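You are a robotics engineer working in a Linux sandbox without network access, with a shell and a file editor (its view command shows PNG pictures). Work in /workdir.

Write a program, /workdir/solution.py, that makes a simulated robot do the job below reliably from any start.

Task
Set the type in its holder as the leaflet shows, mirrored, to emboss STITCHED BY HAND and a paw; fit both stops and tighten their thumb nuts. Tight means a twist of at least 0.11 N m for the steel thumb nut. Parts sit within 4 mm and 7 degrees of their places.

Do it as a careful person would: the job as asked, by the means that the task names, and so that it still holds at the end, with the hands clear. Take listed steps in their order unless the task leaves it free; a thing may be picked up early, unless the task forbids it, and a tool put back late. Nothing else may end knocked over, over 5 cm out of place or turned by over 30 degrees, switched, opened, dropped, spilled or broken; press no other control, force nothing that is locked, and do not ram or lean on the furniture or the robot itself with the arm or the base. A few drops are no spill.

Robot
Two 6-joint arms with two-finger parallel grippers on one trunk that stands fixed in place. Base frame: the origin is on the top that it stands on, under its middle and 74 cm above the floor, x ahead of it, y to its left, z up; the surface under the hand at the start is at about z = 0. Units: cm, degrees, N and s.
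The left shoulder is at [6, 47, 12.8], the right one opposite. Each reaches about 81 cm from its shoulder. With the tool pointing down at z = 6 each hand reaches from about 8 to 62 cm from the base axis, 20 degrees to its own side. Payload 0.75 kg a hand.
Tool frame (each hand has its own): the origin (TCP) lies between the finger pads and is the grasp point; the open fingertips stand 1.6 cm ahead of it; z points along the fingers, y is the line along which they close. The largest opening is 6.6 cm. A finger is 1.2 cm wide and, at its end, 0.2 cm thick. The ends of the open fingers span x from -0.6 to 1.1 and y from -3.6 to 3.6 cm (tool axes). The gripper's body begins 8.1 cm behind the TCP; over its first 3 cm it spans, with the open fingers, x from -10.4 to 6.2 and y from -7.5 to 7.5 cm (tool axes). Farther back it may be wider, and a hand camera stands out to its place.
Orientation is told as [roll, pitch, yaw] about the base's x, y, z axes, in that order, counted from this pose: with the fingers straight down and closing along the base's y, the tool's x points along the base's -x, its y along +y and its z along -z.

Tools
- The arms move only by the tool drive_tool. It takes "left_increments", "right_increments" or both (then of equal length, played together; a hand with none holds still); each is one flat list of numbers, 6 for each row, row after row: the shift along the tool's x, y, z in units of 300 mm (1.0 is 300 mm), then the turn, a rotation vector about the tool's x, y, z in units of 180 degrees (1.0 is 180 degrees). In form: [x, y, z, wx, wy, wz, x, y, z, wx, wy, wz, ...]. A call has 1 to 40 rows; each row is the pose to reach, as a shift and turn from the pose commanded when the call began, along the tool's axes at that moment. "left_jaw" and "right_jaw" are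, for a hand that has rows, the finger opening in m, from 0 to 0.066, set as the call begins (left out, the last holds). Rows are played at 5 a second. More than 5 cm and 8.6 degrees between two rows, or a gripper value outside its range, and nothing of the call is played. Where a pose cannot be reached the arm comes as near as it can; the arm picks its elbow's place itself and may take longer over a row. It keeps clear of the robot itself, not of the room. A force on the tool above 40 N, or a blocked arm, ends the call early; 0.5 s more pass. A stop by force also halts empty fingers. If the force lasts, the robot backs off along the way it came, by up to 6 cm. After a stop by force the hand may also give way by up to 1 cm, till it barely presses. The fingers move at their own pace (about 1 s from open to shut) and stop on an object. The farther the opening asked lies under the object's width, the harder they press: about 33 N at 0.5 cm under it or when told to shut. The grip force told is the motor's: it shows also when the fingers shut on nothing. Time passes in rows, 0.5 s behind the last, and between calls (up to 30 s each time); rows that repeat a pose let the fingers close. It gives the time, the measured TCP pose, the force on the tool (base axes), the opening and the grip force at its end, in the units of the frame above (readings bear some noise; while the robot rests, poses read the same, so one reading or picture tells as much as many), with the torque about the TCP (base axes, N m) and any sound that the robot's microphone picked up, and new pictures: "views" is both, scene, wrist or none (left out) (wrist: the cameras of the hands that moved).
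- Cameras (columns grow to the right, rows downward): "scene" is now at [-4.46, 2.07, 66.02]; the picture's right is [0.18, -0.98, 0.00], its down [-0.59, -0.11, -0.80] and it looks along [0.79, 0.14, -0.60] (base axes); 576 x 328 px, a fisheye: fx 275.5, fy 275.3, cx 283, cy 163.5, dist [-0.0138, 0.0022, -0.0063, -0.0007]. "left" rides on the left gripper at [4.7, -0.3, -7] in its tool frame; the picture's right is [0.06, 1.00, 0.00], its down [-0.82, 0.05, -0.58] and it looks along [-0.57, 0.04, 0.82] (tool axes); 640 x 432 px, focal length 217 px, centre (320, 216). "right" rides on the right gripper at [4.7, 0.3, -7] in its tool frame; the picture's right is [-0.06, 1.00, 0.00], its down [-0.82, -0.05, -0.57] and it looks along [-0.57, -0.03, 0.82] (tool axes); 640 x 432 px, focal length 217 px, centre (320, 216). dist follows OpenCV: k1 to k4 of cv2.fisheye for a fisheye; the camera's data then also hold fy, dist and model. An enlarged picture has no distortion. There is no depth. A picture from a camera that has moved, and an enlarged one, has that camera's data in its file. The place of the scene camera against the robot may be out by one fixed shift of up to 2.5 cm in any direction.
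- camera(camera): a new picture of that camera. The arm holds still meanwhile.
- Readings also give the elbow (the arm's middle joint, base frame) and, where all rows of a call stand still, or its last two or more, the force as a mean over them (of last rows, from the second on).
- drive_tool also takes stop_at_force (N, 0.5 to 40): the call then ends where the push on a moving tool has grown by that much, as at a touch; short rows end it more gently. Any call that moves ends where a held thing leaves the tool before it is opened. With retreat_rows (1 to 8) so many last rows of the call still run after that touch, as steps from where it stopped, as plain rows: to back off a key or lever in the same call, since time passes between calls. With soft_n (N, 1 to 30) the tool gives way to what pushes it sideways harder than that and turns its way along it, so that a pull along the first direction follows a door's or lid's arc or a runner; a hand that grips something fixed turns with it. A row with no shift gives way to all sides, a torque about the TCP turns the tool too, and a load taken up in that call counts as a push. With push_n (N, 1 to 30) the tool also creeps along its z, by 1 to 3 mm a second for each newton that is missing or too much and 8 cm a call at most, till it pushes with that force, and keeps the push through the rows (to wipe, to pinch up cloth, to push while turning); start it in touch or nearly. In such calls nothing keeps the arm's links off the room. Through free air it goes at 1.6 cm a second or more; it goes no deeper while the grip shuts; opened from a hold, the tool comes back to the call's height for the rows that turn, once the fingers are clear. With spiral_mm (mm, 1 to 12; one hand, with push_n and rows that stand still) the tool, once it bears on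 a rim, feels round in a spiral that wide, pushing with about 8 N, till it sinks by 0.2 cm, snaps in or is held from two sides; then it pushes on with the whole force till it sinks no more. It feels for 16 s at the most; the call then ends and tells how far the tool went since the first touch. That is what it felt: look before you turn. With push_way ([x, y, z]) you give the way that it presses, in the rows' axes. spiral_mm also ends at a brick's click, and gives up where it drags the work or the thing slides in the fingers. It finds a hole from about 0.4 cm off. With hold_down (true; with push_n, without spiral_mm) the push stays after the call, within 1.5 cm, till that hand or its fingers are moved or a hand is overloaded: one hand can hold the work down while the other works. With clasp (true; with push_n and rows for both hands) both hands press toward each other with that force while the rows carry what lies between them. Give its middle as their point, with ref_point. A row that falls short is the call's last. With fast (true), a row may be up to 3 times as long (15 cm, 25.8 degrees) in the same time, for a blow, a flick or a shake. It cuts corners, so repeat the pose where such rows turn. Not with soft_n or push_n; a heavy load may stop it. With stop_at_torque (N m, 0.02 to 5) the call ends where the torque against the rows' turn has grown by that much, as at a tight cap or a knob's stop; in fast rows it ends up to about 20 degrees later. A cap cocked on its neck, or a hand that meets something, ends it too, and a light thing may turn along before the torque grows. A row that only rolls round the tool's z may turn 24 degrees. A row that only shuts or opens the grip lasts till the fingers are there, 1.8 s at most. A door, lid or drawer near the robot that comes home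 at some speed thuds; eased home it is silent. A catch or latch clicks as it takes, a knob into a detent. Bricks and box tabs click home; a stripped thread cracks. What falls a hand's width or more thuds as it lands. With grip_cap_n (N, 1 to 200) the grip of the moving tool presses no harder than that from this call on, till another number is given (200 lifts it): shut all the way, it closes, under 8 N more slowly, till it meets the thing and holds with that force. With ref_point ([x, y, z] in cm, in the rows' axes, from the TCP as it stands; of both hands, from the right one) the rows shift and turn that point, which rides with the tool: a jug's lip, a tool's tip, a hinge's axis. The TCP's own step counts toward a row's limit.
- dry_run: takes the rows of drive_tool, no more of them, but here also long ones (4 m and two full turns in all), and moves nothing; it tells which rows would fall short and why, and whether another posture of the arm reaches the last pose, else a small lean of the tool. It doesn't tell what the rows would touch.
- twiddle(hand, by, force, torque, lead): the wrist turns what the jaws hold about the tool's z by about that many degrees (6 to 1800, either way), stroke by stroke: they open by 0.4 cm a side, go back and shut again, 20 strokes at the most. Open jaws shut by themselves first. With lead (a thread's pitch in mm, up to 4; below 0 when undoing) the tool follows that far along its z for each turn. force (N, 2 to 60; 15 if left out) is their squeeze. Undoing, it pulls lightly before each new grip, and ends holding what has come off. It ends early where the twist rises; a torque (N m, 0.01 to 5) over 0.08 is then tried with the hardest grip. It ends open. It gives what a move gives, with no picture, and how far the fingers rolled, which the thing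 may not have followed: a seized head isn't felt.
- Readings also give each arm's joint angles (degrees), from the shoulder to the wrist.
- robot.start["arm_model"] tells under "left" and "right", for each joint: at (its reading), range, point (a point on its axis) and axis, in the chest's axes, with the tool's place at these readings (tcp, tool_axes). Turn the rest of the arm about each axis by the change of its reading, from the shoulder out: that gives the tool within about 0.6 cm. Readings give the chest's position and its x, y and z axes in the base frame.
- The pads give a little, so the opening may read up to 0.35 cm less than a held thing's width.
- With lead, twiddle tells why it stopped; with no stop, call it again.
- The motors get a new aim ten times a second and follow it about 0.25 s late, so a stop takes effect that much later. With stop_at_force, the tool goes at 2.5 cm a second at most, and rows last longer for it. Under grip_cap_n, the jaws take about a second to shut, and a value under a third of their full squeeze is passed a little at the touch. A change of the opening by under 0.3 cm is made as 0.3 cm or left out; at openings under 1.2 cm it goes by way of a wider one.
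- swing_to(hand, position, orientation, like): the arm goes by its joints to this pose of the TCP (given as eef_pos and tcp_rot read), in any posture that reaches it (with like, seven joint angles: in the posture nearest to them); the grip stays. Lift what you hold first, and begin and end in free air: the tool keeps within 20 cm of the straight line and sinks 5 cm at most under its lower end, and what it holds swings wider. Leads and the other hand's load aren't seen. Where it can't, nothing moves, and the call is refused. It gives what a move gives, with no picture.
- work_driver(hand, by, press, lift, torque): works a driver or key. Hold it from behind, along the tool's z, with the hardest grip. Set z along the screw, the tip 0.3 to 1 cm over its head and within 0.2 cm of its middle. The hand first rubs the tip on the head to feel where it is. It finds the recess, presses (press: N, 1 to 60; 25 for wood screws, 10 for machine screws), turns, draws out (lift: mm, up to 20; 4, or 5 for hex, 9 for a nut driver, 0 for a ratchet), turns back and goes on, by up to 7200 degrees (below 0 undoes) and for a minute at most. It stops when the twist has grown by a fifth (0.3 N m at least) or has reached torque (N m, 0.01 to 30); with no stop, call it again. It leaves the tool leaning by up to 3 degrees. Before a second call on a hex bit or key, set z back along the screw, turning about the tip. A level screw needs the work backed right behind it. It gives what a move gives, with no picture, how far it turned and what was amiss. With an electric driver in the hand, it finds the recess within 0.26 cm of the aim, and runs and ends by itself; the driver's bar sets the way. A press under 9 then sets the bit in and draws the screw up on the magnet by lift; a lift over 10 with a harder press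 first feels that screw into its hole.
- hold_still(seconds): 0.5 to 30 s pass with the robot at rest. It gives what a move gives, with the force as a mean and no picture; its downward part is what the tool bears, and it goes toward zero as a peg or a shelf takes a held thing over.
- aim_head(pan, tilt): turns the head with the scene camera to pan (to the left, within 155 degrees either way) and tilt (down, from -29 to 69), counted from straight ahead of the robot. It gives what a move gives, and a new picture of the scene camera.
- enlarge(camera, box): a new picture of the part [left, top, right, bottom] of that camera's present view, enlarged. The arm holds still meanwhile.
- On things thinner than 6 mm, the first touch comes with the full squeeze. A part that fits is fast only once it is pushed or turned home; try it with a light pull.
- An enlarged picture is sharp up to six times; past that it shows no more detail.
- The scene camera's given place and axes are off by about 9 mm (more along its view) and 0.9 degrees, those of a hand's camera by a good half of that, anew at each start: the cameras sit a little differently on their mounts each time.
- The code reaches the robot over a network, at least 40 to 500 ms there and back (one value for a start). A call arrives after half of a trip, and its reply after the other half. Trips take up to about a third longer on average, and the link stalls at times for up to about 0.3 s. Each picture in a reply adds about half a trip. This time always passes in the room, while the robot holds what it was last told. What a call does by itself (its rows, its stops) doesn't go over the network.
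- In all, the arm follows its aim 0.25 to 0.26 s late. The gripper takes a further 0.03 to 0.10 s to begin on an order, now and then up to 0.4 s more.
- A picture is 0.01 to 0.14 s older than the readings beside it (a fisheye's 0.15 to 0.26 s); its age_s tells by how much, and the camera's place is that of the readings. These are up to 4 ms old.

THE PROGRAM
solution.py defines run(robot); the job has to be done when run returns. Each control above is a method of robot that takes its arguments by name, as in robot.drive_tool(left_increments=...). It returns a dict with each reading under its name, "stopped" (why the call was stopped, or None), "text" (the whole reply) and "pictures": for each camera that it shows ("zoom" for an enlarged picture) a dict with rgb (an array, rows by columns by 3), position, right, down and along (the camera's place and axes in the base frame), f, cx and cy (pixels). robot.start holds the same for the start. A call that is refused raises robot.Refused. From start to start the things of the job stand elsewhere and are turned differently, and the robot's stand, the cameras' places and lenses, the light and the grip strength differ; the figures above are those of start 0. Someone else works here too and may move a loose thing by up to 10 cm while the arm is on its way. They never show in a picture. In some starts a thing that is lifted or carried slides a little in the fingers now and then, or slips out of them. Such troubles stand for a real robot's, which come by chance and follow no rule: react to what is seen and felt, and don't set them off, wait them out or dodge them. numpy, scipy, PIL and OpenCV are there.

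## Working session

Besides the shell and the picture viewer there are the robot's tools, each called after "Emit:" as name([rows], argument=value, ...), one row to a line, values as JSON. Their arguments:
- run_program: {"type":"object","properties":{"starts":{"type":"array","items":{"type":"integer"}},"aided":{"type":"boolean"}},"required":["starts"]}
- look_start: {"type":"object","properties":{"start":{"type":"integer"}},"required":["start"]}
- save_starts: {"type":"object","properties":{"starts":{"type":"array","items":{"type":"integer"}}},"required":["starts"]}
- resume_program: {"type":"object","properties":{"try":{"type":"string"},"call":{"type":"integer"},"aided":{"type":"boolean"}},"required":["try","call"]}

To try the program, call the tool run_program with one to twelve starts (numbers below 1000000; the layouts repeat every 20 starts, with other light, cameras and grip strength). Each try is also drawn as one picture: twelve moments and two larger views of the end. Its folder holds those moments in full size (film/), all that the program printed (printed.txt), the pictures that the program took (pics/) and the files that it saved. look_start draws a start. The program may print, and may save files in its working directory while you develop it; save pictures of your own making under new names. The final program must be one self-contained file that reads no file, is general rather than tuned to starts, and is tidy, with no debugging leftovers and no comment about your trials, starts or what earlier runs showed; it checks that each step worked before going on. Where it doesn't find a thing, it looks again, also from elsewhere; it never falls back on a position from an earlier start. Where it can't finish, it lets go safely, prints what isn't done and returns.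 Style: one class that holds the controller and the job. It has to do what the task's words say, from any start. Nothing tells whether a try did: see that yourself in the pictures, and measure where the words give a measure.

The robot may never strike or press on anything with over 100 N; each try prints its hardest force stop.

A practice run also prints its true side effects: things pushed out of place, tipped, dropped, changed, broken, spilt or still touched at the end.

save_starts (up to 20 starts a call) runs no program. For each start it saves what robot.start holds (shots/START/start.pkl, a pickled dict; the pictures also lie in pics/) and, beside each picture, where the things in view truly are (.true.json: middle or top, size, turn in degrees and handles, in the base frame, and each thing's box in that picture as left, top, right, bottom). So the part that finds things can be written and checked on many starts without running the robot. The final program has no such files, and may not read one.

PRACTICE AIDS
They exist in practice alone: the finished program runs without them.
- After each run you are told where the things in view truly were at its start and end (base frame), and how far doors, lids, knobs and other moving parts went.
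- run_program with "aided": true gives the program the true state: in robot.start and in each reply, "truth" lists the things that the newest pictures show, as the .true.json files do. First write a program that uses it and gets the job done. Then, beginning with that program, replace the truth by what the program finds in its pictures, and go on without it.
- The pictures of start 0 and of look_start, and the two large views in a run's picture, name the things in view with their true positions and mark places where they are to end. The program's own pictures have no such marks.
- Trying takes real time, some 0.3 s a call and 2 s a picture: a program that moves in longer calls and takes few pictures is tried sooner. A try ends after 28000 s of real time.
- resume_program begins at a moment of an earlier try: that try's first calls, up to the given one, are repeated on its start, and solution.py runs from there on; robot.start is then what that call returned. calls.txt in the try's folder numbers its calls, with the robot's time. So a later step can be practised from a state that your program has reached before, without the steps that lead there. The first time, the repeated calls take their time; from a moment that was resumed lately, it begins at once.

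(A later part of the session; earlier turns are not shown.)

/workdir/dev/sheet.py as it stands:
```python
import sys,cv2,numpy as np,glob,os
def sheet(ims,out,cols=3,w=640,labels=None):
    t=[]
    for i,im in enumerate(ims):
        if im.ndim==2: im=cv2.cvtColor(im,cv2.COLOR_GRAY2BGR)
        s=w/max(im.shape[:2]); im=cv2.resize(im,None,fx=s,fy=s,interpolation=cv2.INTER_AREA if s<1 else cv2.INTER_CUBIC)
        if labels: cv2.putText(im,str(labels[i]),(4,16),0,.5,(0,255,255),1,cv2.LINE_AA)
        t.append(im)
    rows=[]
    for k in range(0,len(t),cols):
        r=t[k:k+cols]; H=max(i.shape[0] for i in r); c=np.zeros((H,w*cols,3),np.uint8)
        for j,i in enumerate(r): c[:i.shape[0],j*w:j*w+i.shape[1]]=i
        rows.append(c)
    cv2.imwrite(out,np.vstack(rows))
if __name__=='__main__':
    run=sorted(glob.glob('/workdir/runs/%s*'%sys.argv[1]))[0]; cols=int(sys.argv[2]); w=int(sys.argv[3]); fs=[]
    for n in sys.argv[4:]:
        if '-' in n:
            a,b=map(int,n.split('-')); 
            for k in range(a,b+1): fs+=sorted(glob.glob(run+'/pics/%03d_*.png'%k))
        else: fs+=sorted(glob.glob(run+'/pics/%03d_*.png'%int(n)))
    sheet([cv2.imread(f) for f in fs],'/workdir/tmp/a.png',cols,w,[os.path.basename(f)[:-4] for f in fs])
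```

```bash
cd /workdir; cat src/d_calibrate.py src/e_survey.py src/f_plan.py; cat dev/harness.py dev/build.py dev/probe.py
```

```text
    # ------------------------------------------------------------ calibration

    def calibrate_mount(self, arm):
        """Find where the camera truly sits on the hand from the outlines of the fingers."""
        lever = np.eye(6)
        lever[:3, :3] = lever[3:, 3:] = arm.mount[:3, :3]
        lever[:3, 3:] = np.cross(arm.mount[:3, 3], arm.mount[:3, :3].T).T
        looseness = lever @ np.diag([.5, .5, .7, .01, .01, .01]) ** 2 @ lever.T
        looks = []
        for jaw, zoom, reach in ((6.6, 1, .8), (6.6, 2, .3), (4.2, 3, .2), (2.2, 3, .2), (3.2, 2, .1)):
            if jaw != arm.jaw:
                self.set_jaw(arm, jaw)
                self.take(self.robot.hold_still(seconds=.5))
            view = self.picture(arm, arm.lens.centre, zoom)
            if zoom == 1:
                arm.cast = colour_cast(view.rgb[:len(view.rgb) // 2])
            view.camera, view.rgb = np.eye(4), np.minimum(view.rgb, 110)
            looks.append((view, finger_model(arm.gap), reach))
        for offset in [np.zeros(3), *np.random.default_rng(0).normal(0, (.4, .4, .7), (40, 3))]:
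            hand, prior, covers = shift(*offset) @ inverse(arm.mount), looseness, []
            for view, fingers, reach in looks:
                found = fit(view, fingers, hand, prior, reach=reach, tries=60)
                hand, prior, covers = found.pose, 1.5 * found.cov, covers + [found.cover]
            if np.mean(covers) > .75:
                arm.mount = inverse(hand)
                return
        raise RuntimeError('the %s camera does not make out its fingers' % arm.name)

    def spot_holder(self, arm):
        """Find the holder anywhere in front of the robot, and which way round it lies."""
        x, y = self.random.normal((29, 4 * arm.side), 1)
        self.travel(arm, shift(x, y, 21) @ turn('y', -8) @ DOWN, 6.6)
        evidence = chart([self.picture(arm)], 1.2, lambda red, blue: np.sign(blue + .1))
        evidence[:, int((47 - BENCH[0] + BENCH_HALF[0]) * CHART_SCALE):] = 0
        guess = best_rectangle(evidence, (19, 9.4), range(0, 180, 5))
        guesses = [guess @ turn('z', yaw) @ shift(x) for yaw in (0, 180) for x in (-1.2, 0, 1.2)]
        if self.ready:
            guesses = [where for where in guesses if where[:3, 0] @ self.holder[:3, 0] > 0] + [self.holder]
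        found = search(self.close_up(arm, guess[:3, 3], 24), HOLDER, guesses,
                       spread(1., 1., 3, 4), self.in_hand(arm), 1.5, 150)
        if found.cover < .35:
            raise RuntimeError('the holder is not to be seen')
        self.holder = level(found.pose)

    def sight(self, sighting, doubt):
        """Measure the holder in a kept picture, starting from the present calibration."""
        arm, view = sighting.arm, sighting.view
        hand = self.forward(arm, sighting.read + arm.zero)[0]
        view.camera = hand @ arm.mount
        found = search(view, HOLDER, [self.holder @ shift(doubt * x) for x in (-1.2, 0, 1.2)],
                       doubt ** 2 * spread(1., 1., 3, 4), [(finger_model(6.6), hand)], 1.5 * doubt, 100)
        sighting.seen = inverse(view.camera) @ found.pose
        error = 4 * found.cov + spread(.06, .06, .12, .12)
        sighting.weight = np.linalg.cholesky(np.linalg.inv(error)).T * (found.cover > .4)

    def adjust_zeros(self):
        """Find the joints' zero errors that best explain all sightings of the holder."""
        def misses(x):
            zeros, holder = {'left': x[:6], 'right': x[6:12]}, shift(*x[12:14]) @ turn('z', x[14])
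            out = [x[:12] / np.tile([1.2, .6, .6, 2.5, 1.5, 2.5], 2)]
            for s in self.sightings:
                camera = self.forward(s.arm, s.read + zeros[s.arm.name])[0] @ s.arm.mount
                out.append(s.weight @ untwist(inverse(camera @ s.seen) @ holder))
            return np.concatenate(out)

        x = np.r_[self.arms[0].zero, self.arms[1].zero, self.holder[:2, 3], heading(self.holder)]
        result = least_squares(misses, x, loss='soft_l1', f_scale=2, max_nfev=15)
        self.arms[0].zero, self.arms[1].zero = result.x[:6], result.x[6:12]
        self.holder = shift(*result.x[12:14]) @ turn('z', result.x[14])

    def calibrate_joints(self, arm):
        """Look at the holder from all round to learn by how much the joints' readings are off."""
        views = ((26, 0, 0), (18, -60, 0), (18, 60, 0), (17, 0, 14), (30, 40, 18), (17, -40, 9))
        sightings = []
        for (height, yaw, back), doubt in zip(views, (1, 1, .7, .4, .4, .4)):
            self.move(arm, self.overlook(arm, self.holder[:3, 3] + [0, 0, 1], height, yaw, back))
            sightings.append(Record(arm=arm, read=arm.read, view=self.close_up(arm, self.holder[:3, 3], 21)))
            self.sight(sightings[-1], doubt)
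            self.sightings.append(sightings[-1])
            self.adjust_zeros()
        for doubt in (.4, .25):
            for sighting in sightings:
                self.sight(sighting, doubt)
            self.adjust_zeros()

    # ------------------------------------------------------------ what stands where

    def pieces(self, but=None):
        """The model and the pose of each part, loose or in its place."""
        return ([(PARTS[part.kind], part.pose) for part in self.parts if part is not but]
                + [(PARTS[place.kind], self.holder @ place.found) for place in self.places
                   if place.found is not None and place is not but])

    def fixtures(self):
        return [(TRUNK, np.eye(4)), (HOLDER, self.holder)] + self.furniture

    def in_hand(self, arm):
        """What hides things from a hand's camera: the fingers and their load."""
        hand = self.tool(arm)
        held = [(PARTS[arm.load.kind], hand @ inverse(arm.load.grip))] if arm.load else []
        return [(finger_model(arm.gap), hand)] + held

    def covers(self, arm, point):
        """What may hide some of a part that lies at a point."""
        others = [(shape, where) for shape, where in self.pieces() if distance(carry(where, shape.middle), point) > .8]
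        return self.in_hand(arm) + around(others + self.fixtures()[1:], point, 4)

    def ground(self, point):
        """The height of the top under a point: that of a board or the holder's bed, or of the mat."""
        return BOARD_TOP * any((shape is BOARD or shape is HOLDER) and depth(shape, where, [(*point[:2], .4)]) < .1
                               for shape, where in self.fixtures())

    def map_furniture(self, views):
        """Find the leaflet's stand and the two boards in the survey's pictures."""
        evidence = chart(views, 0, lambda red, blue: 1. * (blue > -.1) - (red < -.09))
        evidence[:, :int((45 - BENCH[0] + BENCH_HALF[0]) * CHART_SCALE)] = -1
        self.furniture = [(LEAFLET, best_rectangle(evidence, (3, 42), np.arange(-10, 10, .5)) @ shift(-1.5))]
        evidence = chart(views, BOARD_TOP, lambda red, blue: 1. * (red > 0) * (blue < -.12) - (red < -.08) * (blue < 0))
        for side in (1, -1):
            half = evidence * (side * (np.arange(len(evidence)) - len(evidence) / 2) > 0)[:, None]
            board = best_rectangle(half, (27, 25), range(-20, 21))
            for view in views:
                if side * view.camera[1, 3] > 0 and view.camera[0, 3] > board[0, 3]:
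                    board = level(fit(view, BOARD, board, spread(.3, .01, .01, .5), reach=.5).pose)
            self.furniture.append((BOARD, board))

    def examine(self, arm, point):
        """Recognise what lies at a point, if the camera has the whole of it in sight."""
        view = self.close_up(arm, point, 7)
        covers = [(shape, where) for shape, where in self.covers(arm, point) if shape is not BOARD]
        part = recognise(view, point, list({self.ground(near) for near in ring(*point, .7, 6)}), covers)
        if part is None or part.score < .6:
            return None
        corners = carry(part.pose, PARTS[part.kind].corners)
        pixels = outline(view, corners)
        into = inverse(covers[0][1])
        if (pixels < 0).any() or (pixels > view.rgb.shape[1::-1]).any() or hidden(
                carry(into, corners), carry(into, view.camera[:3, 3]), covers[0][0].hulls).mean() > .1:
            return None
        return part

    def scan(self, arm, view, near=(30, 0), reach=80):
        """Note the parts in a picture that are not known yet; return the points where something else lies."""
        mask, scale, leads = metal(view), view.f / view.camera[2, 3], []
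        doubtful = [part.pose for part in self.parts if part.score < .8]
        strike_out(mask, view, [(shape, where) for shape, where in self.fixtures()[1:] + self.pieces()
                                if shape is not BOARD and not any(where is other for other in doubtful)]
                   + self.in_hand(arm), .4 * scale)
        mask = cv2.morphologyEx(mask, cv2.MORPH_OPEN, np.ones((int(.2 * scale) + 1,) * 2))
        for _ in range(30):
            density = cv2.GaussianBlur(mask.astype(np.float32), (0, 0), .5 * scale)
            _, most, _, pixel = cv2.minMaxLoc(density)
            if most < .25:
                break
            cv2.circle(mask, pixel, int(scale), 0, -1)
            point = on_plane(view, pixel, 1.4)[0]
            if not (2 < point[0] < 60 and abs(point[1]) < 58 and distance(point, near) < reach):
                continue
            part = self.examine(arm, point) if depth(TRUNK, np.eye(4), [point]) > 0 else False
            if part:
                blank(mask, view, carry(part.pose, PARTS[part.kind].corners), .4 * scale)
                rivals = [other for other in self.parts if distance(centre(other), centre(part)) < 1.2]
                self.note(max(rivals + [part], key=lambda one: one.score))
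            elif part is None and all(distance(point, other) > 2 for other in leads):
                leads.append(point)
        return leads

    def note(self, part):
        """Keep a part in mind, instead of whatever was thought to lie there."""
        self.parts = [other for other in self.parts if distance(centre(other), centre(part)) >= 1.2] + [part]

    def forget(self, part):
        self.parts = [other for other in self.parts if other is not part]

    # ------------------------------------------------------------ planning

    def clearance(self, hand, gap, but=None):
        """How far the gripper stays from the bench and from what stands on it."""
        gripper = gripper_model(round(gap, 1))
        near = around(self.fixtures() + self.pieces(but), hand[:, 3], 20)
        return min(carry(hand, gripper.corners)[:, 2].min(),
                   *(separation(gripper, hand, shape, where) for shape, where in near))

    def reaches(self, arm, hand):
        """Whether an arm can come down to a pose from the height at which it travels."""
        return all(self.posture(arm, where, 1) is not None for where in (raised(hand), hand))

    def pick_up(self, arm, part, where, grip):
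        """How an arm would take a part with this grip, and the room that it has; None if it cannot reach."""
        hand, width = where @ grip, girth(part.kind, grip)
        if hand[2, 2] > -.6 or not self.reaches(arm, hand):
            return None
        for play in (.6, .4, .25):
            room = min(self.clearance(hand, width + 2 * play, part), .6 * play)
            if room > .5 * play:
                break
        return Record(arm=arm, pose=where, grip=grip, opening=width + 2 * play, room=room, goal=None)

    def plan_setting(self, part, place):
        """The best way to take a part straight to its place, or None."""
        if part.kind != place.kind or lean(part.pose) > 35:
            return None
        options = []
        for arm in self.arms:
            for rank, grip in enumerate(setting_grips(part.kind)):
                goal = self.holder @ place.pose @ grip
                if not self.reaches(arm, goal) or self.clearance(goal, girth(part.kind, grip) + .4, part) < .1:
                    continue
                for plan in (self.pick_up(arm, part, part.pose @ twin, grip) for twin in twins(part.kind)):
                    if plan and plan.room > .14:
                        roll = abs(self.posture(arm, goal)[5] - self.posture(arm, plan.pose @ grip)[5])
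                        away = distance(goal[:, 3], arm.points[1]) + distance(plan.pose[:, 3], arm.points[1])
                        merit = plan.room - roll / 4000 - away / 500 - .05 * rank
                        options.append((merit + self.random.normal(0, .015), plan))
                if part.kind == 'nut':
                    break
        return max(options, key=lambda option: option[0])[1] if options else None

    def free_spots(self, part):
        """Points on the mat and the boards with room round them, the roomiest first."""
        taken = np.vstack([centre(other) for other in self.parts if other is not part]
                          + [carry(self.holder, box(np.linspace(-9, 9, 7), (-4, 0, 4), (0,)))])
        spots = []
        for x, y in product(range(14, 42, 2), range(-34, 35, 2)):
            heights = {self.ground(point) for point in ring(x, y, 0, 3.5, 6)}
            room = np.linalg.norm(taken[:, :2] - (x, y), axis=1).min()
            if len(heights) == 1 and room > 4.5 and all(distance((x, y), arm.points[1]) > 25 for arm in self.arms):
                spots.append((min(room, 11) - distance((x, y), centre(part)) / 30, (x, y, heights.pop())))
        return [point for _, point in sorted(spots, reverse=True)]

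    def put_down(self, arm, part, grip, rest, spots, useful=lambda where: True):
        """A pose at one of the spots in which an arm can set down a part so held, or None."""
        hand, gap = rest @ grip, girth(part.kind, grip) + 1.2
        if hand[2, 2] > -.6 or abs(hand[2, 1]) > .3 or carry(hand, gripper_model(2.).corners)[:, 2].min() < .1:
            return None
        for spot in [spot for spot in spots if distance(spot, arm.points[1]) < 55][:12:3]:
            goals = [shift(*spot) @ turn('z', yaw) @ rest for yaw in range(0, 360, 30)]
            for goal in sorted(goals, key=lambda goal: (goal @ grip)[0, 0]):
                if self.reaches(arm, goal @ grip) and self.clearance(goal @ grip, gap, part) > .1 and useful(goal):
                    return goal
        return None

    def plan_shift(self, part, spots, rests, least, useful=lambda where: True):
        """A way to set a part down elsewhere in one of these resting poses, with this much room, or None."""
        arms = sorted(self.arms, key=lambda arm: distance(arm.points[1], centre(part)))
        failures = 0
        for grip, arm in product(other_grips(part), arms):
            fitting = [rest for rest in rests if (rest @ grip)[2, 2] < -.6]
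            plan = fitting and self.pick_up(arm, part, part.pose, grip)
            for rest in fitting if plan and plan.room >= least and failures < 12 else ():
                plan.goal = self.put_down(arm, part, grip, rest, spots, useful)
                if plan.goal is not None:
                    return plan
                failures += 1
        return None

    def plan(self, part, place):
        """The next step for a part: to its place, or upright, or to where one of these can be done."""
        def promising(where):
            actual, part.pose = part.pose, where
            step = self.plan_shift(part, spots, better, .12) if better else self.plan_setting(part, place)
            part.pose = actual
            return step is not None

        spots, now = self.free_spots(part), disorder(part.kind, part.pose)
        shared = [spot for spot in spots if all(distance(spot, arm.points[1]) < 55 for arm in self.arms)]
        better = [rest for rest in resting_poses(part.kind) if disorder(part.kind, rest) < now]
        alike = [rest for rest in resting_poses(part.kind) if disorder(part.kind, rest) == now]
        plan = self.plan_setting(part, place) or self.plan_shift(part, spots, better, .12)
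        for least in (.3, .2, .1, 0, -.1, -.2):
            plan = (plan or self.plan_shift(part, spots if better else shared, alike, least, promising)
                    or self.plan_shift(part, spots, alike, least))
        if not plan:
            raise RuntimeError('the fingers cannot get at the %s' % part.kind)
        return plan

import pickle, time, traceback, sys, glob
np.set_printoptions(precision=2, suppress=True, linewidth=200)
class Proxy:
    def __init__(s, robot): s.r = robot; s.start = robot.start; s.n = 0; s.clock = 0; s.Refused = robot.Refused; s.last = robot.start; s.seen = None
    def __getattr__(s, name):
        def call(**kw):
            s.n += 1
            r = getattr(s.r, name)(**kw); s.clock = r.get('clock', s.clock)
            if 'left_force' in r: s.last = r
            if r.get('stopped'): say('STOP', name, r['stopped'][:90])
            if 'sound' in r['text'] or 'heard' in r['text']: say('SOUND', [l for l in r['text'].split('\n') if 'sound' in l or 'heard' in l])
            s.seen = r.get('truth')
            return r
        return call
D = None
def say(*a, loud=False):
    line = '%4d %5.0f ' % (D.robot.n, D.robot.clock) + ' '.join(str(x) for x in a)
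    open('trace.txt', 'a').write(line + '\n')
    if loud: sys.stdout.write(line[:100] + '\n')
def print(*a): say(*a, loud=True)
def p6(m):
    v = untwist(m); return np.r_[v[:3], np.degrees(v[3:])]
NAMED = {**PARTS, 'holder': HOLDER, 'leaflet': LEAFLET, 'board': BOARD}
def named(shape): return next((k for k, v in NAMED.items() if v is shape), 'fingers')
_fit, _recognise = fit, recognise
def fit(view, shape, guess, prior, covers=(), reach=.4, tries=24):
    f = _fit(view, shape, guess, prior, covers, reach, tries)
    if hasattr(view, 'entry') and named(shape) not in ('fingers', 'board'):
        view.entry['fits'].append((named(shape), guess, f.pose, f.cover))
        view.entry.update(covers=[(named(k), w) for k, w in covers], prior=prior)
    D.lastfit = f; return f
def recognise(view, point, grounds, covers):
    r = _recognise(view, point, grounds, covers)
    view.entry.update(point=point, grounds=grounds, covers=[(named(k), w) for k, w in covers], best=r and dict(r.__dict__), fits=[]); return r
class Dev(Typesetter):
    def __init__(s, robot):
        global D; D = s
        s.log = []; s.chunk = 0; s.robot = Proxy(robot)
        if OPT.get('resume'):
            run, call = OPT['resume']
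            s.__dict__.update(pickle.load(open(glob.glob('/workdir/runs/' + run)[0] + '/state_%d.pkl' % call, 'rb'))); s.robot.n = call
            s.furniture = [(NAMED[k], w) for k, w in s.furniture]
        else: super().__init__(s.robot)
    def prepare(s):
        super().prepare(); say('parts', ' '.join('%s:%.2f%s' % (p.kind, p.score, '' if lean(p.pose) < 5 else '@%d' % lean(p.pose)) for p in s.parts), 'leads', len(s.leads))
        only = OPT.get('only')
        if isinstance(only, dict): only = next((v for k, v in only.items() if distance(k, s.holder[:, 3]) < .7), None)
        if only:
            for i, p in enumerate(s.places): p.done = i not in only
    def advance(s, place):
        d = {k: v for k, v in s.__dict__.items() if k not in ('log', 'chunk', 'robot', 'sightings', 'lastfit')}
        d['furniture'] = [(named(k), w) for k, w in s.furniture]; d['sightings'] = []
        pickle.dump(d, open('state_%d.pkl' % s.robot.n, 'wb')); say('== advance', place.kind)
        if len(s.log) > 100: s.dump()
        super().advance(place)
    def picture(s, arm, middle=None, zoom=1.):
        v = super().picture(arm, middle, zoom); fr = sys._getframe(1); tags = []
        while len(tags) < 3:
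            if fr.f_code.co_name not in ('close_up', 'picture', '<listcomp>', *tags): tags.append(fr.f_code.co_name)
            fr = fr.f_back
        v.entry = dict(tag=tags[0], by=tags[1], n=s.robot.n, jpg=cv2.imencode('.jpg', v.rgb, [1, 93])[1], f=v.f, centre=v.centre, camera=v.camera, arm=arm.name, cast=arm.cast, read=arm.read, gap=arm.gap, tool=s.tool(arm), fits=[], truth=s.robot.seen, holder=s.holder, load=arm.load and dict(arm.load.__dict__))
        s.log.append(v.entry); return v
    def move(s, arm, *goals, **kw):
        super().move(arm, *goals, **kw); miss = (s.tool(arm) - goals[-1])[:3, 3]
        if kw.get('touching') and abs(miss).max() > .35: say('  touch: miss', miss, 'F', s.robot.last[arm.name + '_force'])
    def examine(s, arm, point):
        p = super().examine(arm, point); s.log[-1].update(result=p and dict(p.__dict__))
        say('  examine', point, p and '%s %.2f lean %d rests %d %s' % (p.kind, p.score, lean(p.pose), p.rests, centre(p))); return p
    def inspect(s, point, known=None):
        p = super().inspect(point, known); say(' inspect', known.kind if known else point, '->', p and '%s %.2f lean %d %s' % (p.kind, p.score, lean(p.pose), centre(p))); return p
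    def plan(s, part, place):
        t = time.process_time(); p = super().plan(part, place)
        say(' plan', p.arm.name, 'tilt %.0f' % (180 - lean(p.pose @ p.grip)), 'room %.2f open %.1f' % (p.room, p.opening), 'goal', None if p.goal is None else '%s lean %d' % (p.goal[:3, 3], lean(p.goal)), 'cpu %.1f' % (time.process_time() - t)); return p
    def see_load(s, arm):
        g = arm.load.grip; super().see_load(arm); d = p6(g @ inverse(arm.load.grip))
        if abs(d[:3]).max() > .15 or abs(d[3:]).max() > 2.5 or s.lastfit.cover < .6: say('  load', d, 'c%.2f gap %.2f' % (s.lastfit.cover, arm.gap))
    def see_holder(s, arm):
        h = s.holder; super().see_holder(arm); d = p6(inverse(h) @ s.holder)
        if abs(d[:3]).max() > .3 or abs(d[3:]).max() > 1.2 or s.lastfit.cover < .5: say('  holder', d, 'c%.2f' % s.lastfit.cover, 'z %.2f lean %.1f' % (s.holder[2, 3], lean(s.holder)))
    def see_fitted(s, arm, place):
        o = super().see_fitted(arm, place); say(' fitted', place.kind, None if o is None else p6(o), 'c%.2f' % s.lastfit.cover); return o
    def roll(s, arm, *a, **kw):
        super().roll(arm, *a, **kw); say('  roll', a, 'twist %.2f gap %.2f q %.1f' % (arm.twist, arm.gap, arm.read[5]), s.tool(arm)[:3, 3], 'grip', s.robot.last[arm.name + '_finger_force'])
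    def draw_holder(s):
        h = s.holder; super().draw_holder(); say('drawn', (s.holder - h)[:2, 3], round(heading(s.holder) - heading(h), 1))
    def gauge(s, arm, place):
        o = super().gauge(arm, place); say('  gauge', place.kind, o); return o
    def spot_holder(s, arm):
        h = s.holder; super().spot_holder(arm); say('  spot', s.holder[:2, 3], round(heading(s.holder)), '' if h is None else p6(inverse(h) @ s.holder))
    def review(s):
        w = super().review(); say('review wrong', [p.kind for p in w]); return w
    def look_round(s, point):
        super().look_round(point); say(' look_round', point, 'leads', len(s.leads))
    def dump(s):
        pickle.dump(s.log, open('log_%02d.pkl' % s.chunk, 'wb')); s.chunk += 1; s.log = []
    def tighten(s, place):
        super().tighten(place)
        if OPT.get('probe'): exec(open('/workdir/dev/probe.py').read(), {**globals(), 's': s, 'place': place})
def run(robot):
    t0 = time.time(); d = Dev(robot)
    try: d.run()
    except Exception: say(traceback.format_exc()); sys.stdout.write(traceback.format_exc()[-600:])
    finally: d.dump(); say('real', round(time.time() - t0), 'cpu', round(time.process_time()), 'done', sum(p.done for p in d.places), loud=True)
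import sys
parts='_head a_geom b_models b2_see b3_know b4_hold c_arm d_calibrate e_survey f_plan g_handle h_job'.split()
s=''.join(open('/workdir/src/%s.py'%p).read() for p in parts)
if len(sys.argv)>1 and sys.argv[1]=='final':
    s+='\n\ndef run(robot):\n    Typesetter(robot).run()\n'
else:
    s+='\n\nOPT=dict(%s)\n'%','.join(sys.argv[1:])+open('/workdir/dev/harness.py').read()
compile(s,'solution.py','exec')
open('/workdir/solution.py','w').write(s)
arm = s.busy
def nuts():
    r = s.robot.camera(camera=arm.name); T = r.get('truth') or []
    return len(T), [(t['name'][:6], t['centre'], t.get('yaw'), t.get('foot_top_z')) for t in T if ('nut' in t['name'] and distance(t['centre'], s.tool(arm)[:, 3]) < 2) or 'holder' in t['name']]
def steps(count, size):
    out = []
    for _ in range(count): Typesetter.roll(s, arm, size, size); out.append(arm.twist)
    return '%.3f +- %.3f' % (np.mean(out[1:]), np.std(out[1:])), np.array(out)
Typesetter.roll(s, arm, -340, 23); say('P free', *steps(10, 3))
for tip in (.1, .7, .35):
    Typesetter.roll(s, arm, -340, 23); Typesetter.roll(s, arm, 60, 23); s.see_holder(arm)
    hand = shift(*carry(s.holder @ place.pose, (0, 0, tip + TIP))) @ level(pose(s.tool(arm)[:3, :3]) @ DOWN) @ DOWN
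    s.move(arm, shift(z=1.5) @ hand, hand, pace=1.2, jaw=3.2); s.move(arm, hand); s.slacken(arm); say('P before', nuts()); s.set_jaw(arm, 0)
    say('P tip', tip, 'z', (s.tool(arm) - hand)[:3, 3], *steps(12, 2), 'grip', s.robot.last[arm.name + '_finger_force'], arm.gap)
    say('P after', nuts())
    r = s.robot.hold_still(seconds=2); s.take(r); say('P hold', arm.twist)
    s.play(arm, [arm.aim], 3.2)
r = s.robot.twiddle(hand=arm.name, by=60, torque=.15, lead=1.); s.take(r); say('P twiddle', r['text'][:700].replace('\n', ' | ')); say('P after', nuts())
arm.aim = arm.read.copy(); s.regain(arm)
```

```bash
cd /workdir; grep -n "P \|STOP\|SOUND\|Setback" runs/017_start0/trace.txt | cut -c1-900; echo; grep -n "roll" runs/017_start0/trace.txt | cut -c1-140 | head -60; ls runs/017_start0 runs/017_start7
```

```text
51: 164   169 Setback: the nut is not where it was
90: 269   334 STOP drive_tool stopped in row 25 (right hand): the torque grew by the amount asked; the commanded pose is
105: 289   357 STOP drive_tool stopped in row 3 (right hand): the torque grew by the amount asked; the commanded pose is 
112: 307   376 P free 0.032 +- 0.022 [-0.01  0.04  0.05  0.07  0.02  0.02 -0.01  0.04  0.03  0.03]
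113: 314   382 P before (16, [('type h', [29.9, -1.3, 1.4], 100.0, [0.0, 2.7])])
114: 327   396 P tip 0.1 z [0.1  0.01 0.14] 0.189 +- 0.050 [0.13 0.15 0.17 0.14 0.18 0.2  0.15 0.12 0.21 0.21 0.27 0.29] grip 32.8 1.86
115: 328   396 P after (16, [('type h', [29.9, -1.3, 1.4], 100.0, [0.0, 2.7])])
116: 329   399 P hold 0.1920577923312334
117: 337   406 P before (16, [('type h', [29.9, -1.3, 1.4], 100.0, [0.0, 2.7])])
118: 350   419 P tip 0.7 z [ 0.08 -0.04 -0.1 ] 0.186 +- 0.031 [0.12 0.12 0.16 0.24 0.18 0.2  0.17 0.17 0.21 0.18 0.21 0.22] grip 33.1 1.86
119: 351   419 P after (16, [('type h', [29.9, -1.3, 1.4], 100.0, [0.0, 2.7])])
120: 352   422 P hold 0.13999980113993735
121: 360   429 P before (16, [('type h', [29.9, -1.3, 1.4], 100.0, [0.0, 2.7])])
122: 373   442 P tip 0.35 z [ 0.1  -0.01 -0.06] 0.191 +- 0.028 [0.12 0.19 0.17 0.17 0.19 0.13 0.21 0.2  0.19 0.2  0.21 0.24] grip 33.0 1.86
123: 374   442 P after (16, [('type h', [29.9, -1.3, 1.4], 100.0, [0.0, 2.7])])
124: 375   445 P hold 0.14941475234950885
125: 377   454 P twiddle clock: 454.4 | left_eef_pos: [25.71, 39.09, 22.62] | left_tcp_rot: [2.1, -0.4, -0.6] | left_force: [0.8, -0.3, 0.1] | left_mean force: [0.14, 0.0, 0.06] | left_wrist_torque: [0.02, -0.01, -0.01] | left_finger_gap: 6.57 | left_finger_force: 0.1 | left_joint angles: [23.9, -27.6, 0.0, 116.8, -2.1, 91.3, 23.2] | left_elbow: [-1.9, 50.51, 42.1] | right_eef_pos: [28.87, -8.39, 3.51] | right_tcp_rot: [-1.4, -1.2, 84.6] | right_force: [-2.3, -4.9, -2.7] | right_mean force: [-1.81, -3.95, -1.74] | right_wrist_torque: [0.15, -0.17, 0.04] | right_finger_gap: 3.12 | right_finger_force: 0.1 | right_joint angles: [59.7, 24.5, 0.0, 93.7, -0.8, 60.2, -24.5] | right_elbow: [15.01, -31.6, 37.61] | chest position: [-0.02, 0.01, 12.82] | chest axes:
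126: 378   454 P after (16, [('type h', [30.0, -0.9, 1.4], 100.0, [0.0, 2.7])])

71: 219   248   roll (340, 16) twist 0.02 gap 1.86 q 167.4 [29.11 -8.14  4.26] grip 32.6
73: 222   253   roll (-340, 23) twist -0.02 gap 2.77 q -167.0 [29.1  -7.86  7.95] grip 0.0
75: 228   261   roll (340, 23) twist 0.05 gap 1.84 q 167.2 [29.03 -8.44  4.35] grip 33.2
76: 230   266   roll (-340, 23) twist 0.02 gap 3.25 q -167.7 [29.07 -8.22  4.52] grip 0.1
78: 236   273   roll (340, 23) twist 0.07 gap 1.86 q 167.2 [29.07 -8.65  4.16] grip 33.0
79: 238   278   roll (-340, 23) twist -0.01 gap 3.17 q -167.3 [29.09 -8.63  4.24] grip 0.1
81: 244   286   roll (340, 23) twist 0.07 gap 1.88 q 167.1 [29.01 -8.94  4.14] grip 33.1
82: 246   290   roll (-340, 23) twist 0.03 gap 3.17 q -167.0 [29.02 -8.77  4.18] grip 0.0
84: 252   298   roll (340, 23) twist 0.04 gap 1.86 q 167.1 [29.08 -8.81  3.99] grip 33.0
85: 254   302   roll (-340, 23) twist -0.01 gap 3.17 q -167.4 [29.14 -8.8   4.03] grip 0.0
87: 261   319   roll (340, 7) twist -0.03 gap 1.84 q 167.7 [29.03 -9.17  3.92] grip 32.7
88: 263   323   roll (-340, 23) twist 0.01 gap 3.25 q -167.4 [29.11 -9.03  3.96] grip 0.1
91: 269   334   roll (340, 7) twist -0.14 gap 1.84 q 2.5 [29.03 -8.97  3.84] grip 33.0
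92: 270   335   roll (2, 1) twist 0.14 gap 1.84 q 2.9 [29.04 -8.97  3.84] grip 32.7
93: 271   336   roll (2, 1) twist 0.20 gap 1.84 q 4.9 [29.03 -8.98  3.84] grip 33.6
94: 272   337   roll (2, 1) twist 0.23 gap 1.84 q 6.4 [29.01 -8.99  3.85] grip 32.9
95: 273   338   roll (2, 1) twist 0.26 gap 1.84 q 8.2 [29.02 -8.99  3.84] grip 33.1
96: 274   340   roll (2, 1) twist 0.22 gap 1.84 q 10.3 [29.01 -9.    3.84] grip 32.8
97: 275   341   roll (2, 1) twist 0.23 gap 1.86 q 12.4 [29.   -9.01  3.84] grip 33.4
98: 276   342   roll (2, 1) twist 0.18 gap 1.86 q 14.6 [29.   -9.02  3.84] grip 33.5
99: 277   344   roll (2, 1) twist 0.20 gap 1.86 q 16.6 [29.02 -9.    3.83] grip 32.4
100: 278   345   roll (2, 1) twist 0.20 gap 1.88 q 18.7 [29.01 -9.01  3.84] grip 32.7
101: 279   346   roll (2, 1) twist 0.21 gap 1.88 q 20.4 [29.02 -9.    3.83] grip 32.6
103: 283   352   roll (-340, 23) twist -0.02 gap 3.17 q -167.7 [29.39 -8.69  8.81] grip 0.0
106: 289   357   roll (340, 7) twist -0.15 gap 1.88 q -163.7 [28.83 -9.18  3.76] grip 33.1
107: 290   358   roll (2, 1) twist 0.21 gap 1.86 q -164.0 [28.83 -9.19  3.76] grip 33.0
108: 291   359   roll (2, 1) twist 0.26 gap 1.88 q -162.1 [28.83 -9.18  3.76] grip 32.6
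109: 292   361   roll (2, 1) twist 0.21 gap 1.88 q -159.8 [28.82 -9.18  3.76] grip 32.9
110: 293   362   roll (2, 1) twist 0.35 gap 1.88 q -157.9 [28.81 -9.17  3.76] grip 33.4
runs/017_start0:
calls.txt
film
film.png
log_00.pkl
log_01.pkl
pics
printed.txt
solution.py
state_123.pkl
state_158.pkl
state_178.pkl
state_195.pkl
state_221.pkl
trace.txt

runs/017_start7:
calls.txt
film
film.png
log_00.pkl
log_01.pkl
log_02.pkl
log_03.pkl
pics
printed.txt
solution.py
state_1060.pkl
state_1128.pkl
state_120.pkl
state_1205.pkl
state_1252.pkl
state_1340.pkl
state_143.pkl
state_175.pkl
state_208.pkl
state_325.pkl
state_488.pkl
state_653.pkl
state_716.pkl
state_753.pkl
state_820.pkl
state_867.pkl
state_963.pkl
trace.txt
```

```bash
cd /workdir; cat runs/017_start0/printed.txt | head -40; tail -20 runs/017_start0/calls.txt | cut -c1-400; cat dev/core.py dev/show.py dev/ed.py dev/tr.sh
```

```text
 164   169 Setback: the nut is not where it was
 391   467 The type is set and both nuts are tight.
 391   467 real 438 cpu 25 done 20
372 441.1 s drive_tool
373 442.2 s drive_tool
374 442.2 s camera
375 444.9 s hold_still
376 445.9 s drive_tool
377 454.4 s twiddle
378 454.5 s camera
379 455.8 s drive_tool
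380 456.6 s swing_to
381 457.6 s drive_tool
382 458.4 s drive_tool
383 459.2 s swing_to
384 459.3 s camera
385 459.5 s enlarge
386 459.7 s camera
387 459.9 s enlarge
388 463.9 s drive_tool
389 463.9 s camera
390 464.1 s enlarge
391 466.8 s drive_tool
import numpy as np, cv2, pickle, sys, glob, time
sys.path.insert(0,'/workdir/dev')
from sheet import sheet
np.set_printoptions(precision=2,suppress=True,linewidth=200)
exec(''.join(open('/workdir/src/%s.py'%p).read() for p in '_head a_geom b_models b2_see b3_know b4_hold c_arm d_calibrate e_survey f_plan g_handle h_job'.split()))
NAMED = {**PARTS, 'holder': HOLDER, 'leaflet': LEAFLET, 'board': BOARD}
def p6(m):
    v = untwist(m); return np.r_[v[:3], np.degrees(v[3:])]
def draw(view,shape,where,covers=(),im=None,col=(0,0,255),z=1):
    if im is None: im=cv2.resize(view.rgb[...,::-1],None,fx=z,fy=z,interpolation=cv2.INTER_CUBIC)
    for u in visible_edges(view,shape,where,covers,5/z)[1]: cv2.circle(im,tuple(((u*z-.5)*16).astype(int).tolist()),8,col,-1,cv2.LINE_AA,4)
    return im
def dirs(g): return sorted(glob.glob('/workdir/runs/'+g))
def logs(d):
    d=d if d[0]=='/' else dirs(d)[0]
    return [l for f in sorted(glob.glob(d+'/log_*.pkl')) for l in pickle.load(open(f,'rb'))]
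def V(l): return Record(rgb=cv2.imdecode(l['jpg'],1),f=l['f'],centre=l['centre'],camera=l['camera'],blurred={},cast=l.get('cast',0))
def C(l): return [(NAMED[k] if k!='fingers' else finger_model(l['gap']),w) for k,w in l.get('covers',[])]
def state(run,n):
    o=Typesetter.__new__(Typesetter); o.__dict__.update(pickle.load(open(dirs(run)[0]+'/state_%d.pkl'%n,'rb'))); o.furniture=[(NAMED[k],w) for k,w in o.furniture]; return o
def shown(l):
    v=V(l); im=v.rgb[...,::-1].copy(); t=''
    if l.get('best'): r=l['best']; draw(v,PARTS[r['kind']],r['pose'],im=im); t='%s %.2f'%(r['kind'],r['score'])
    elif l['fits']:
        name,g,p,c=l['fits'][-1] if l['tag'] in('see_load',) else max(l['fits'],key=lambda f:f[3]); draw(v,NAMED[name],p,im=im); t='%s %.2f'%(name,c)
    return im,'%d %s %s'%(l['n'],l['tag'],t)
"""show.py cols w RUN:n0-n1[:tag,tag] ...: logged pictures with the fits drawn"""
from core import *
ims=[];lab=[]
for a in sys.argv[3:]:
    run,span,*tags=a.split(':'); tags=tags[0].split(',') if tags else []; spans=[[int(x) for x in (s+'-'+s).split('-')[:2]] for s in span.split(',')]
    for l in logs(run):
        if any(a<=l['n']<=b for a,b in spans) and (not tags or l['tag'] in tags): im,t=shown(l); ims.append(im); lab.append(run.split('t')[-1]+'/'+t)
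sheet(ims,'/workdir/tmp/a.png',int(sys.argv[1]),int(sys.argv[2]),lab); print(len(ims))
import os,re
os.chdir('/workdir')
def sub(f,a,b):
    f='src/%s.py'%f if '/' not in f else f
    s=open(f).read(); assert a in s,(f,a); open(f,'w').write(s.replace(a,b,1))
def put(f,text):
    """replace (or append) each def in text, by name"""
    f='src/%s.py'%f; s=open(f).read(); text=text.strip('\n')+'\n'
    ind=re.match(r' *',text).group(0)
    for chunk in re.split(r'\n+(?=%sdef )'%ind,text):
        name=re.match(r' *def (\w+)',chunk).group(1); chunk=chunk.rstrip('\n')+'\n'
        m=re.search(r'^%sdef %s\(.*\n(?:(?:%s .*)?\n)*'%(ind,name,ind),s,re.M)
        if m:
            old=m.group(0); tail=old[len(old.rstrip('\n'))+1:]
            s=s[:m.start()]+chunk+tail+s[m.end():]
        else: s=s.rstrip('\n')+'\n'+('\n' if ind else '\n\n')+chunk
    open(f,'w').write(s)
def drop(f,name):
    f='src/%s.py'%f; s=open(f).read()
    m=re.search(r'^( *)def %s\(.*\n(?:(?:\1 .*)?\n)*'%name,s,re.M); assert m,name
    open(f,'w').write(s[:m.start()]+s[m.end():])
#!/bin/bash
# tr.sh RUNGLOB [lines before] [max setbacks]
for d in /workdir/runs/$1; do echo "--- $(basename $d)"; grep -E -m ${3:-20} -B${2:-0} 'Setback|Traceback|Error' $d/trace.txt | cut -c1-170; done
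```

```bash
cd /workdir; grep -n "==\|STOP\|SOUND\|Setback\|spot\|drawn" runs/017_start7/trace.txt | cut -c1-150 | head -90
```

```text
1:  17    15   spot [37.66 -1.65] -85 
2:  46    58   spot [38.17 -3.56] -85 [ 0.5  -0.19  0.    0.    0.    4.13]
32: 120   124 == advance stop
36: 130   138 Setback: the stop is not to be seen in the fingers
37: 131   140 STOP drive_tool stopped in row 1 (right hand): the held thing left the tool; the commanded pose is now the
39: 140   150   spot [37.84 -3.36] -90 [ 0.05 -0.11  0.    0.    0.   -0.51]
43: 143   154 == advance stop
54: 175   191 == advance nut
65: 208   234 == advance nut
83: 257   324 STOP drive_tool stopped in row 29 (left hand): the torque grew by the amount asked; the commanded pose is 
98: 277   356 STOP drive_tool stopped in row 24 (left hand): the torque grew by the amount asked; the commanded pose is 
113: 297   388 STOP drive_tool stopped in row 26 (left hand): the torque grew by the amount asked; the commanded pose is 
124: 307   400 STOP drive_tool stopped in row 3 (left hand): the held thing left the tool; the commanded pose is now the 
130: 313   406 Setback: the nut is not to be seen on its stud
131: 319   413   spot [38.15 -3.73] -91 [ 0.55  0.2   0.03  0.53  0.87 -0.12]
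136: 325   417 == advance nut
139: 333   440 STOP drive_tool stopped in row 35 (left hand): the torque grew by the amount asked; the commanded pose is 
154: 353   464 STOP drive_tool stopped in row 4 (left hand): the torque grew by the amount asked; the commanded pose is n
169: 373   492 STOP drive_tool stopped in row 16 (left hand): the held thing left the tool; the commanded pose is now the
175: 383   506 STOP drive_tool stopped in row 10 (left hand): the torque grew by the amount asked; the commanded pose is 
190: 403   538 STOP drive_tool stopped in row 26 (left hand): the torque grew by the amount asked; the commanded pose is 
209: 432   590 STOP drive_tool stopped in row 11 (left hand): the torque grew by the amount asked; the commanded pose is 
227: 461   654 STOP drive_tool stopped in row 40 (left hand): the held thing left the tool; the commanded pose is now the
233: 471   669 STOP drive_tool stopped in row 7 (left hand): the held thing left the tool; the commanded pose is now the 
237: 476   674 Setback: the holder is not where it was
238: 482   682   spot [38.24 -2.92] -91 [ 0.24  0.96  0.24  1.42  0.12 -3.05]
243: 488   686 == advance nut
249: 505   728 STOP drive_tool stopped in row 13 (left hand): the held thing left the tool; the commanded pose is now the
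268: 534   779 STOP drive_tool stopped in row 16 (left hand): the torque grew by the amount asked; the commanded pose is 
283: 554   803 STOP drive_tool stopped in row 6 (left hand): the torque grew by the amount asked; the commanded pose is n
298: 574   833 STOP drive_tool stopped in row 26 (left hand): the torque grew by the amount asked; the commanded pose is 
313: 594   857 STOP drive_tool stopped in row 7 (left hand): the torque grew by the amount asked; the commanded pose is n
328: 614   886 STOP drive_tool stopped in row 22 (left hand): the torque grew by the amount asked; the commanded pose is 
343: 635   927 STOP drive_tool stopped in row 8 (left hand): the held thing left the tool; the commanded pose is now the 
349: 641   933 Setback: the nut is not to be seen on its stud
350: 647   942   spot [38.08 -1.79] -90 [-0.55  0.02 -0.25 -1.15 -0.94  1.38]
355: 653   945 == advance nut
361: 670   987 STOP drive_tool stopped in row 12 (left hand): the held thing left the tool; the commanded pose is now the
367: 680  1010 STOP drive_tool stopped in row 37 (left hand): the held thing left the tool; the commanded pose is now the
377: 698  1046 STOP drive_tool stopped in row 29 (left hand): the held thing left the tool; the commanded pose is now the
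383: 704  1052 Setback: the nut is not to be seen on its stud
384: 710  1060   spot [38.27 -2.26] -93 [ 0.5   0.13  0.01  0.52  0.93 -0.13]
389: 716  1063 == advance nut
392: 724  1077 STOP drive_tool stopped in row 11 (left hand): the held thing left the tool; the commanded pose is now the
397: 735  1104 STOP drive_tool stopped in row 8 (left hand): the held thing left the tool; the commanded pose is now the 
403: 741  1111 Setback: the nut is not to be seen on its stud
404: 747  1119   spot [37.89 -1.31] -91 [-0.61 -0.02 -0.26 -0.9  -0.68  1.12]
409: 753  1122 == advance nut
412: 761  1141 STOP drive_tool stopped in row 22 (left hand): the torque grew by the amount asked; the commanded pose is 
427: 781  1173 STOP drive_tool stopped in row 28 (left hand): the torque grew by the amount asked; the commanded pose is 
442: 802  1213 STOP drive_tool stopped in row 8 (left hand): the held thing left the tool; the commanded pose is now the 
448: 808  1220 Setback: the nut is not to be seen on its stud
449: 814  1228   spot [37.5 -0.8] -89 [-0.15 -0.07 -0.3  -1.46 -1.09  1.48]
454: 820  1232 == advance nut
457: 828  1253 STOP drive_tool stopped in row 27 (left hand): the torque grew by the amount asked; the commanded pose is 
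472: 849  1292 STOP drive_tool stopped in row 8 (left hand): the held thing left the tool; the commanded pose is now the 
478: 855  1299 Setback: the nut is not to be seen on its stud
479: 861  1307   spot [36.98 -0.19] -86 [-0.48  0.18  0.21  1.39  0.25  0.5 ]
484: 867  1310 == advance nut
487: 875  1322 STOP drive_tool stopped in row 8 (left hand): the held thing left the tool; the commanded pose is now the 
493: 885  1344 STOP drive_tool stopped in row 34 (left hand): the held thing left the tool; the commanded pose is now the
499: 895  1368 STOP drive_tool stopped in row 34 (left hand): the held thing left the tool; the commanded pose is now the
505: 905  1389 STOP drive_tool stopped in row 28 (left hand): the torque grew by the amount asked; the commanded pose is 
520: 925  1419 STOP drive_tool stopped in row 23 (left hand): the torque grew by the amount asked; the commanded pose is 
535: 945  1452 STOP drive_tool stopped in row 29 (left hand): the held thing left the tool; the commanded pose is now the
541: 951  1458 Setback: the nut is not to be seen on its stud
542: 957  1466   spot [37.53 -1.39] -91 [ 0.54  0.14  0.02  0.57  0.85 -0.22]
547: 963  1469 == advance nut
550: 971  1482 STOP drive_tool stopped in row 9 (left hand): the held thing left the tool; the commanded pose is now the 
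556: 981  1499 STOP drive_tool stopped in row 23 (left hand): the torque grew by the amount asked; the commanded pose is 
571:1001  1532 STOP drive_tool stopped in row 29 (left hand): the torque grew by the amount asked; the commanded pose is 
586:1021  1562 STOP drive_tool stopped in row 18 (left hand): the torque grew by the amount asked; the commanded pose is 
601:1042  1602 STOP drive_tool stopped in row 8 (left hand): the held thing left the tool; the commanded pose is now the 
607:1048  1609 Setback: the nut is not to be seen on its stud
608:1054  1617   spot [37.33 -0.45] -89 [-0.57 -0.08 -0.33 -1.69 -1.72  2.11]
613:1060  1620 == advance nut
616:1068  1638 STOP drive_tool stopped in row 23 (left hand): the torque grew by the amount asked; the commanded pose is 
631:1088  1675 STOP drive_tool stopped in row 36 (left hand): the held thing left the tool; the commanded pose is now the
637:1098  1691 STOP drive_tool stopped in row 15 (left hand): the torque grew by the amount asked; the commanded pose is 
639:1099  1692 STOP drive_tool stopped in row 3 (left hand): the held thing left the tool; the commanded pose is now the 
645:1110  1722 STOP drive_tool stopped in row 8 (left hand): the held thing left the tool; the commanded pose is now the 
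651:1116  1729 Setback: the nut is not to be seen on its stud
652:1122  1737   spot [36.21  0.12] -84 [-0.89  0.07 -0.05  0.15 -0.92  1.45]
657:1128  1740 == advance nut
660:1136  1755 STOP drive_tool stopped in row 14 (left hand): the held thing left the tool; the commanded pose is now the
666:1146  1773 STOP drive_tool stopped in row 23 (left hand): the torque grew by the amount asked; the commanded pose is 
681:1166  1805 STOP drive_tool stopped in row 29 (left hand): the torque grew by the amount asked; the commanded pose is 
696:1187  1848 STOP drive_tool stopped in row 8 (left hand): the held thing left the tool; the commanded pose is now the 
702:1193  1855 Setback: the nut is not to be seen on its stud
703:1199  1863   spot [36.28  1.  ] -84 [-0.66  0.18  0.17  1.38  0.37  0.56]
```

```bash
cd /workdir; for d in runs/016_* runs/017_* runs/015_*; do echo $d $(grep -o "grip [0-9.]*" $d/trace.txt | awk '$2>5{s+=$2;n++}END{if(n)print s/n}'); done; sed -n 25,75p runs/017_start7/trace.txt | cut -c1-150
```

```text
runs/016_start0
runs/016_start19
runs/016_start2
runs/016_start5
runs/016_start6
runs/016_start7
runs/017_start0 32.968
runs/017_start2
runs/017_start7 22.6263
runs/015_start0
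runs/015_start19
runs/015_start5
runs/015_start6
 112   118   examine [ 46.15 -24.66   1.4 ] S 1.21 lean 0 rests 1 [ 45.91 -24.17   1.93]
 113   118   examine [ 42.03 -31.68   1.4 ] I 1.22 lean 0 rests 1 [ 42.07 -31.63   1.93]
 114   118   examine [ 35.83 -35.11   1.4 ] None
 117   122   examine [ 38.83 -17.37   1.4 ] A 1.25 lean 0 rests 1 [ 38.01 -17.14   1.96]
 120   124   examine [ 27.73 -17.21   1.4 ] H 1.20 lean 0 rests 1 [ 27.04 -16.71   2.04]
 120   124 parts E:1.15 Y:1.13 space:1.20 T:1.19 paw:1.19 N:1.20 1.6:0.92@89 nut:1.00 stop:1.04 T:1.16 stop:1.06 D:1.16 D:1.16 H:1.12 B:1.16 nut:0.93 
 120   124 review wrong []
 120   124 == advance stop
 122   126   examine [ 26.44 -34.9    1.53] stop 1.02 lean 2 rests 1 [ 26.59 -34.85   1.43]
 123   126  inspect stop -> stop 1.02 lean 2 [ 26.59 -34.85   1.43]
 123   126  plan right tilt 0 room 0.36 open 5.6 goal [20.   -6.58  0.  ] lean 0 cpu 0.2
 130   138 Setback: the stop is not to be seen in the fingers
 131   140 STOP drive_tool stopped in row 1 (right hand): the held thing left the tool; the commanded pose is now the
 135   144   touch: miss [-0.    0.07  0.43] F [-4.3, -1.6, 30.1]
 140   150   spot [37.84 -3.36] -90 [ 0.05 -0.11  0.    0.    0.   -0.51]
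 143   154   examine [ 26.37 -33.95   1.4 ] stop 1.02 lean 2 rests 1 [ 26.63 -34.08   1.48]
 143   154  look_round [ 26.36 -35.08   1.23] leads 5
 143   154 review wrong []
 143   154 == advance stop
 146   158   examine [41.93 14.51  1.46] stop 1.12 lean 0 rests 1 [41.82 14.52  1.49]
 147   158  inspect stop -> stop 1.12 lean 0 [41.82 14.52  1.49]
 147   158  plan left tilt 0 room 0.36 open 3.1 goal None cpu 0.2
 155   172   load [-0.18 -0.01 -0.01 -0.17  0.98  0.21] c0.81 gap 1.85
 159   182   gauge stop [ 0.11 -0.12  4.89]
 162   184   gauge stop [0.02 0.11 3.63]
 165   185   gauge stop [-0.06 -0.03  2.36]
 168   187   gauge stop [-0.1  -0.    1.07]
 171   188   gauge stop [-0.02  0.03  0.25]
 175   191  fitted stop [ 0.01  0.    0.26  0.04  0.22 -0.06] c0.80
 175   191 == advance nut
 177   196   examine [43.32 26.74  1.4 ] nut 1.05 lean 0 rests 1 [43.33 26.66  1.48]
 178   196  inspect nut -> nut 1.05 lean 0 [43.33 26.66  1.48]
 178   196  plan left tilt 0 room 0.36 open 3.2 goal None cpu 0.3
 190   221   gauge nut [0.26 0.05 3.67]
 193   222   gauge nut [0.05 0.   2.6 ]
 196   223   gauge nut [0.06 0.01 1.27]
 199   224   gauge nut [-0.24 -0.03  1.38]
 202   226   gauge nut [0.06 0.03 1.4 ]
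 205   227   gauge nut [ 0.   -0.01  0.69]
 206   232   roll (340, 16) twist 0.02 gap 1.89 q -167.4 [39.86  4.03  4.16] grip 23.3
 208   234 == advance nut
 209   238   roll (-340, 23) twist 0.02 gap 2.79 q 167.3 [39.81  3.83  8.18] grip 0.1
 211   238  fitted nut [ 0.03 -0.    0.72  0.26  0.54 -0.1 ] c0.79
 215   246   roll (340, 23) twist 0.05 gap 1.89 q -167.0 [39.72  4.17  4.02] grip 23.3
 217   250   roll (-340, 23) twist -0.03 gap 3.19 q 167.4 [39.76  4.11  4.08] grip 0.1
 219   250  fitted nut [-0.02  0.02  0.49  0.07  0.19 -0.1 ] c0.78
 223   258   roll (340, 23) twist 0.03 gap 1.87 q -167.1 [39.69  4.19  4.15] grip 23.1
 225   262   roll (-340, 23) twist 0.02 gap 3.17 q 167.5 [39.77  4.2   4.2 ] grip 0.1
 227   262  fitted nut [ 0.01  0.    0.4   0.06  0.22 -0.11] c0.78
 231   270   roll (340, 23) twist 0.03 gap 1.89 q -167.0 [39.72  4.11  4.13] grip 23.1
 233   274   roll (-340, 23) twist -0.03 gap 3.19 q 167.9 [39.72  4.06  4.14] grip 0.0
```

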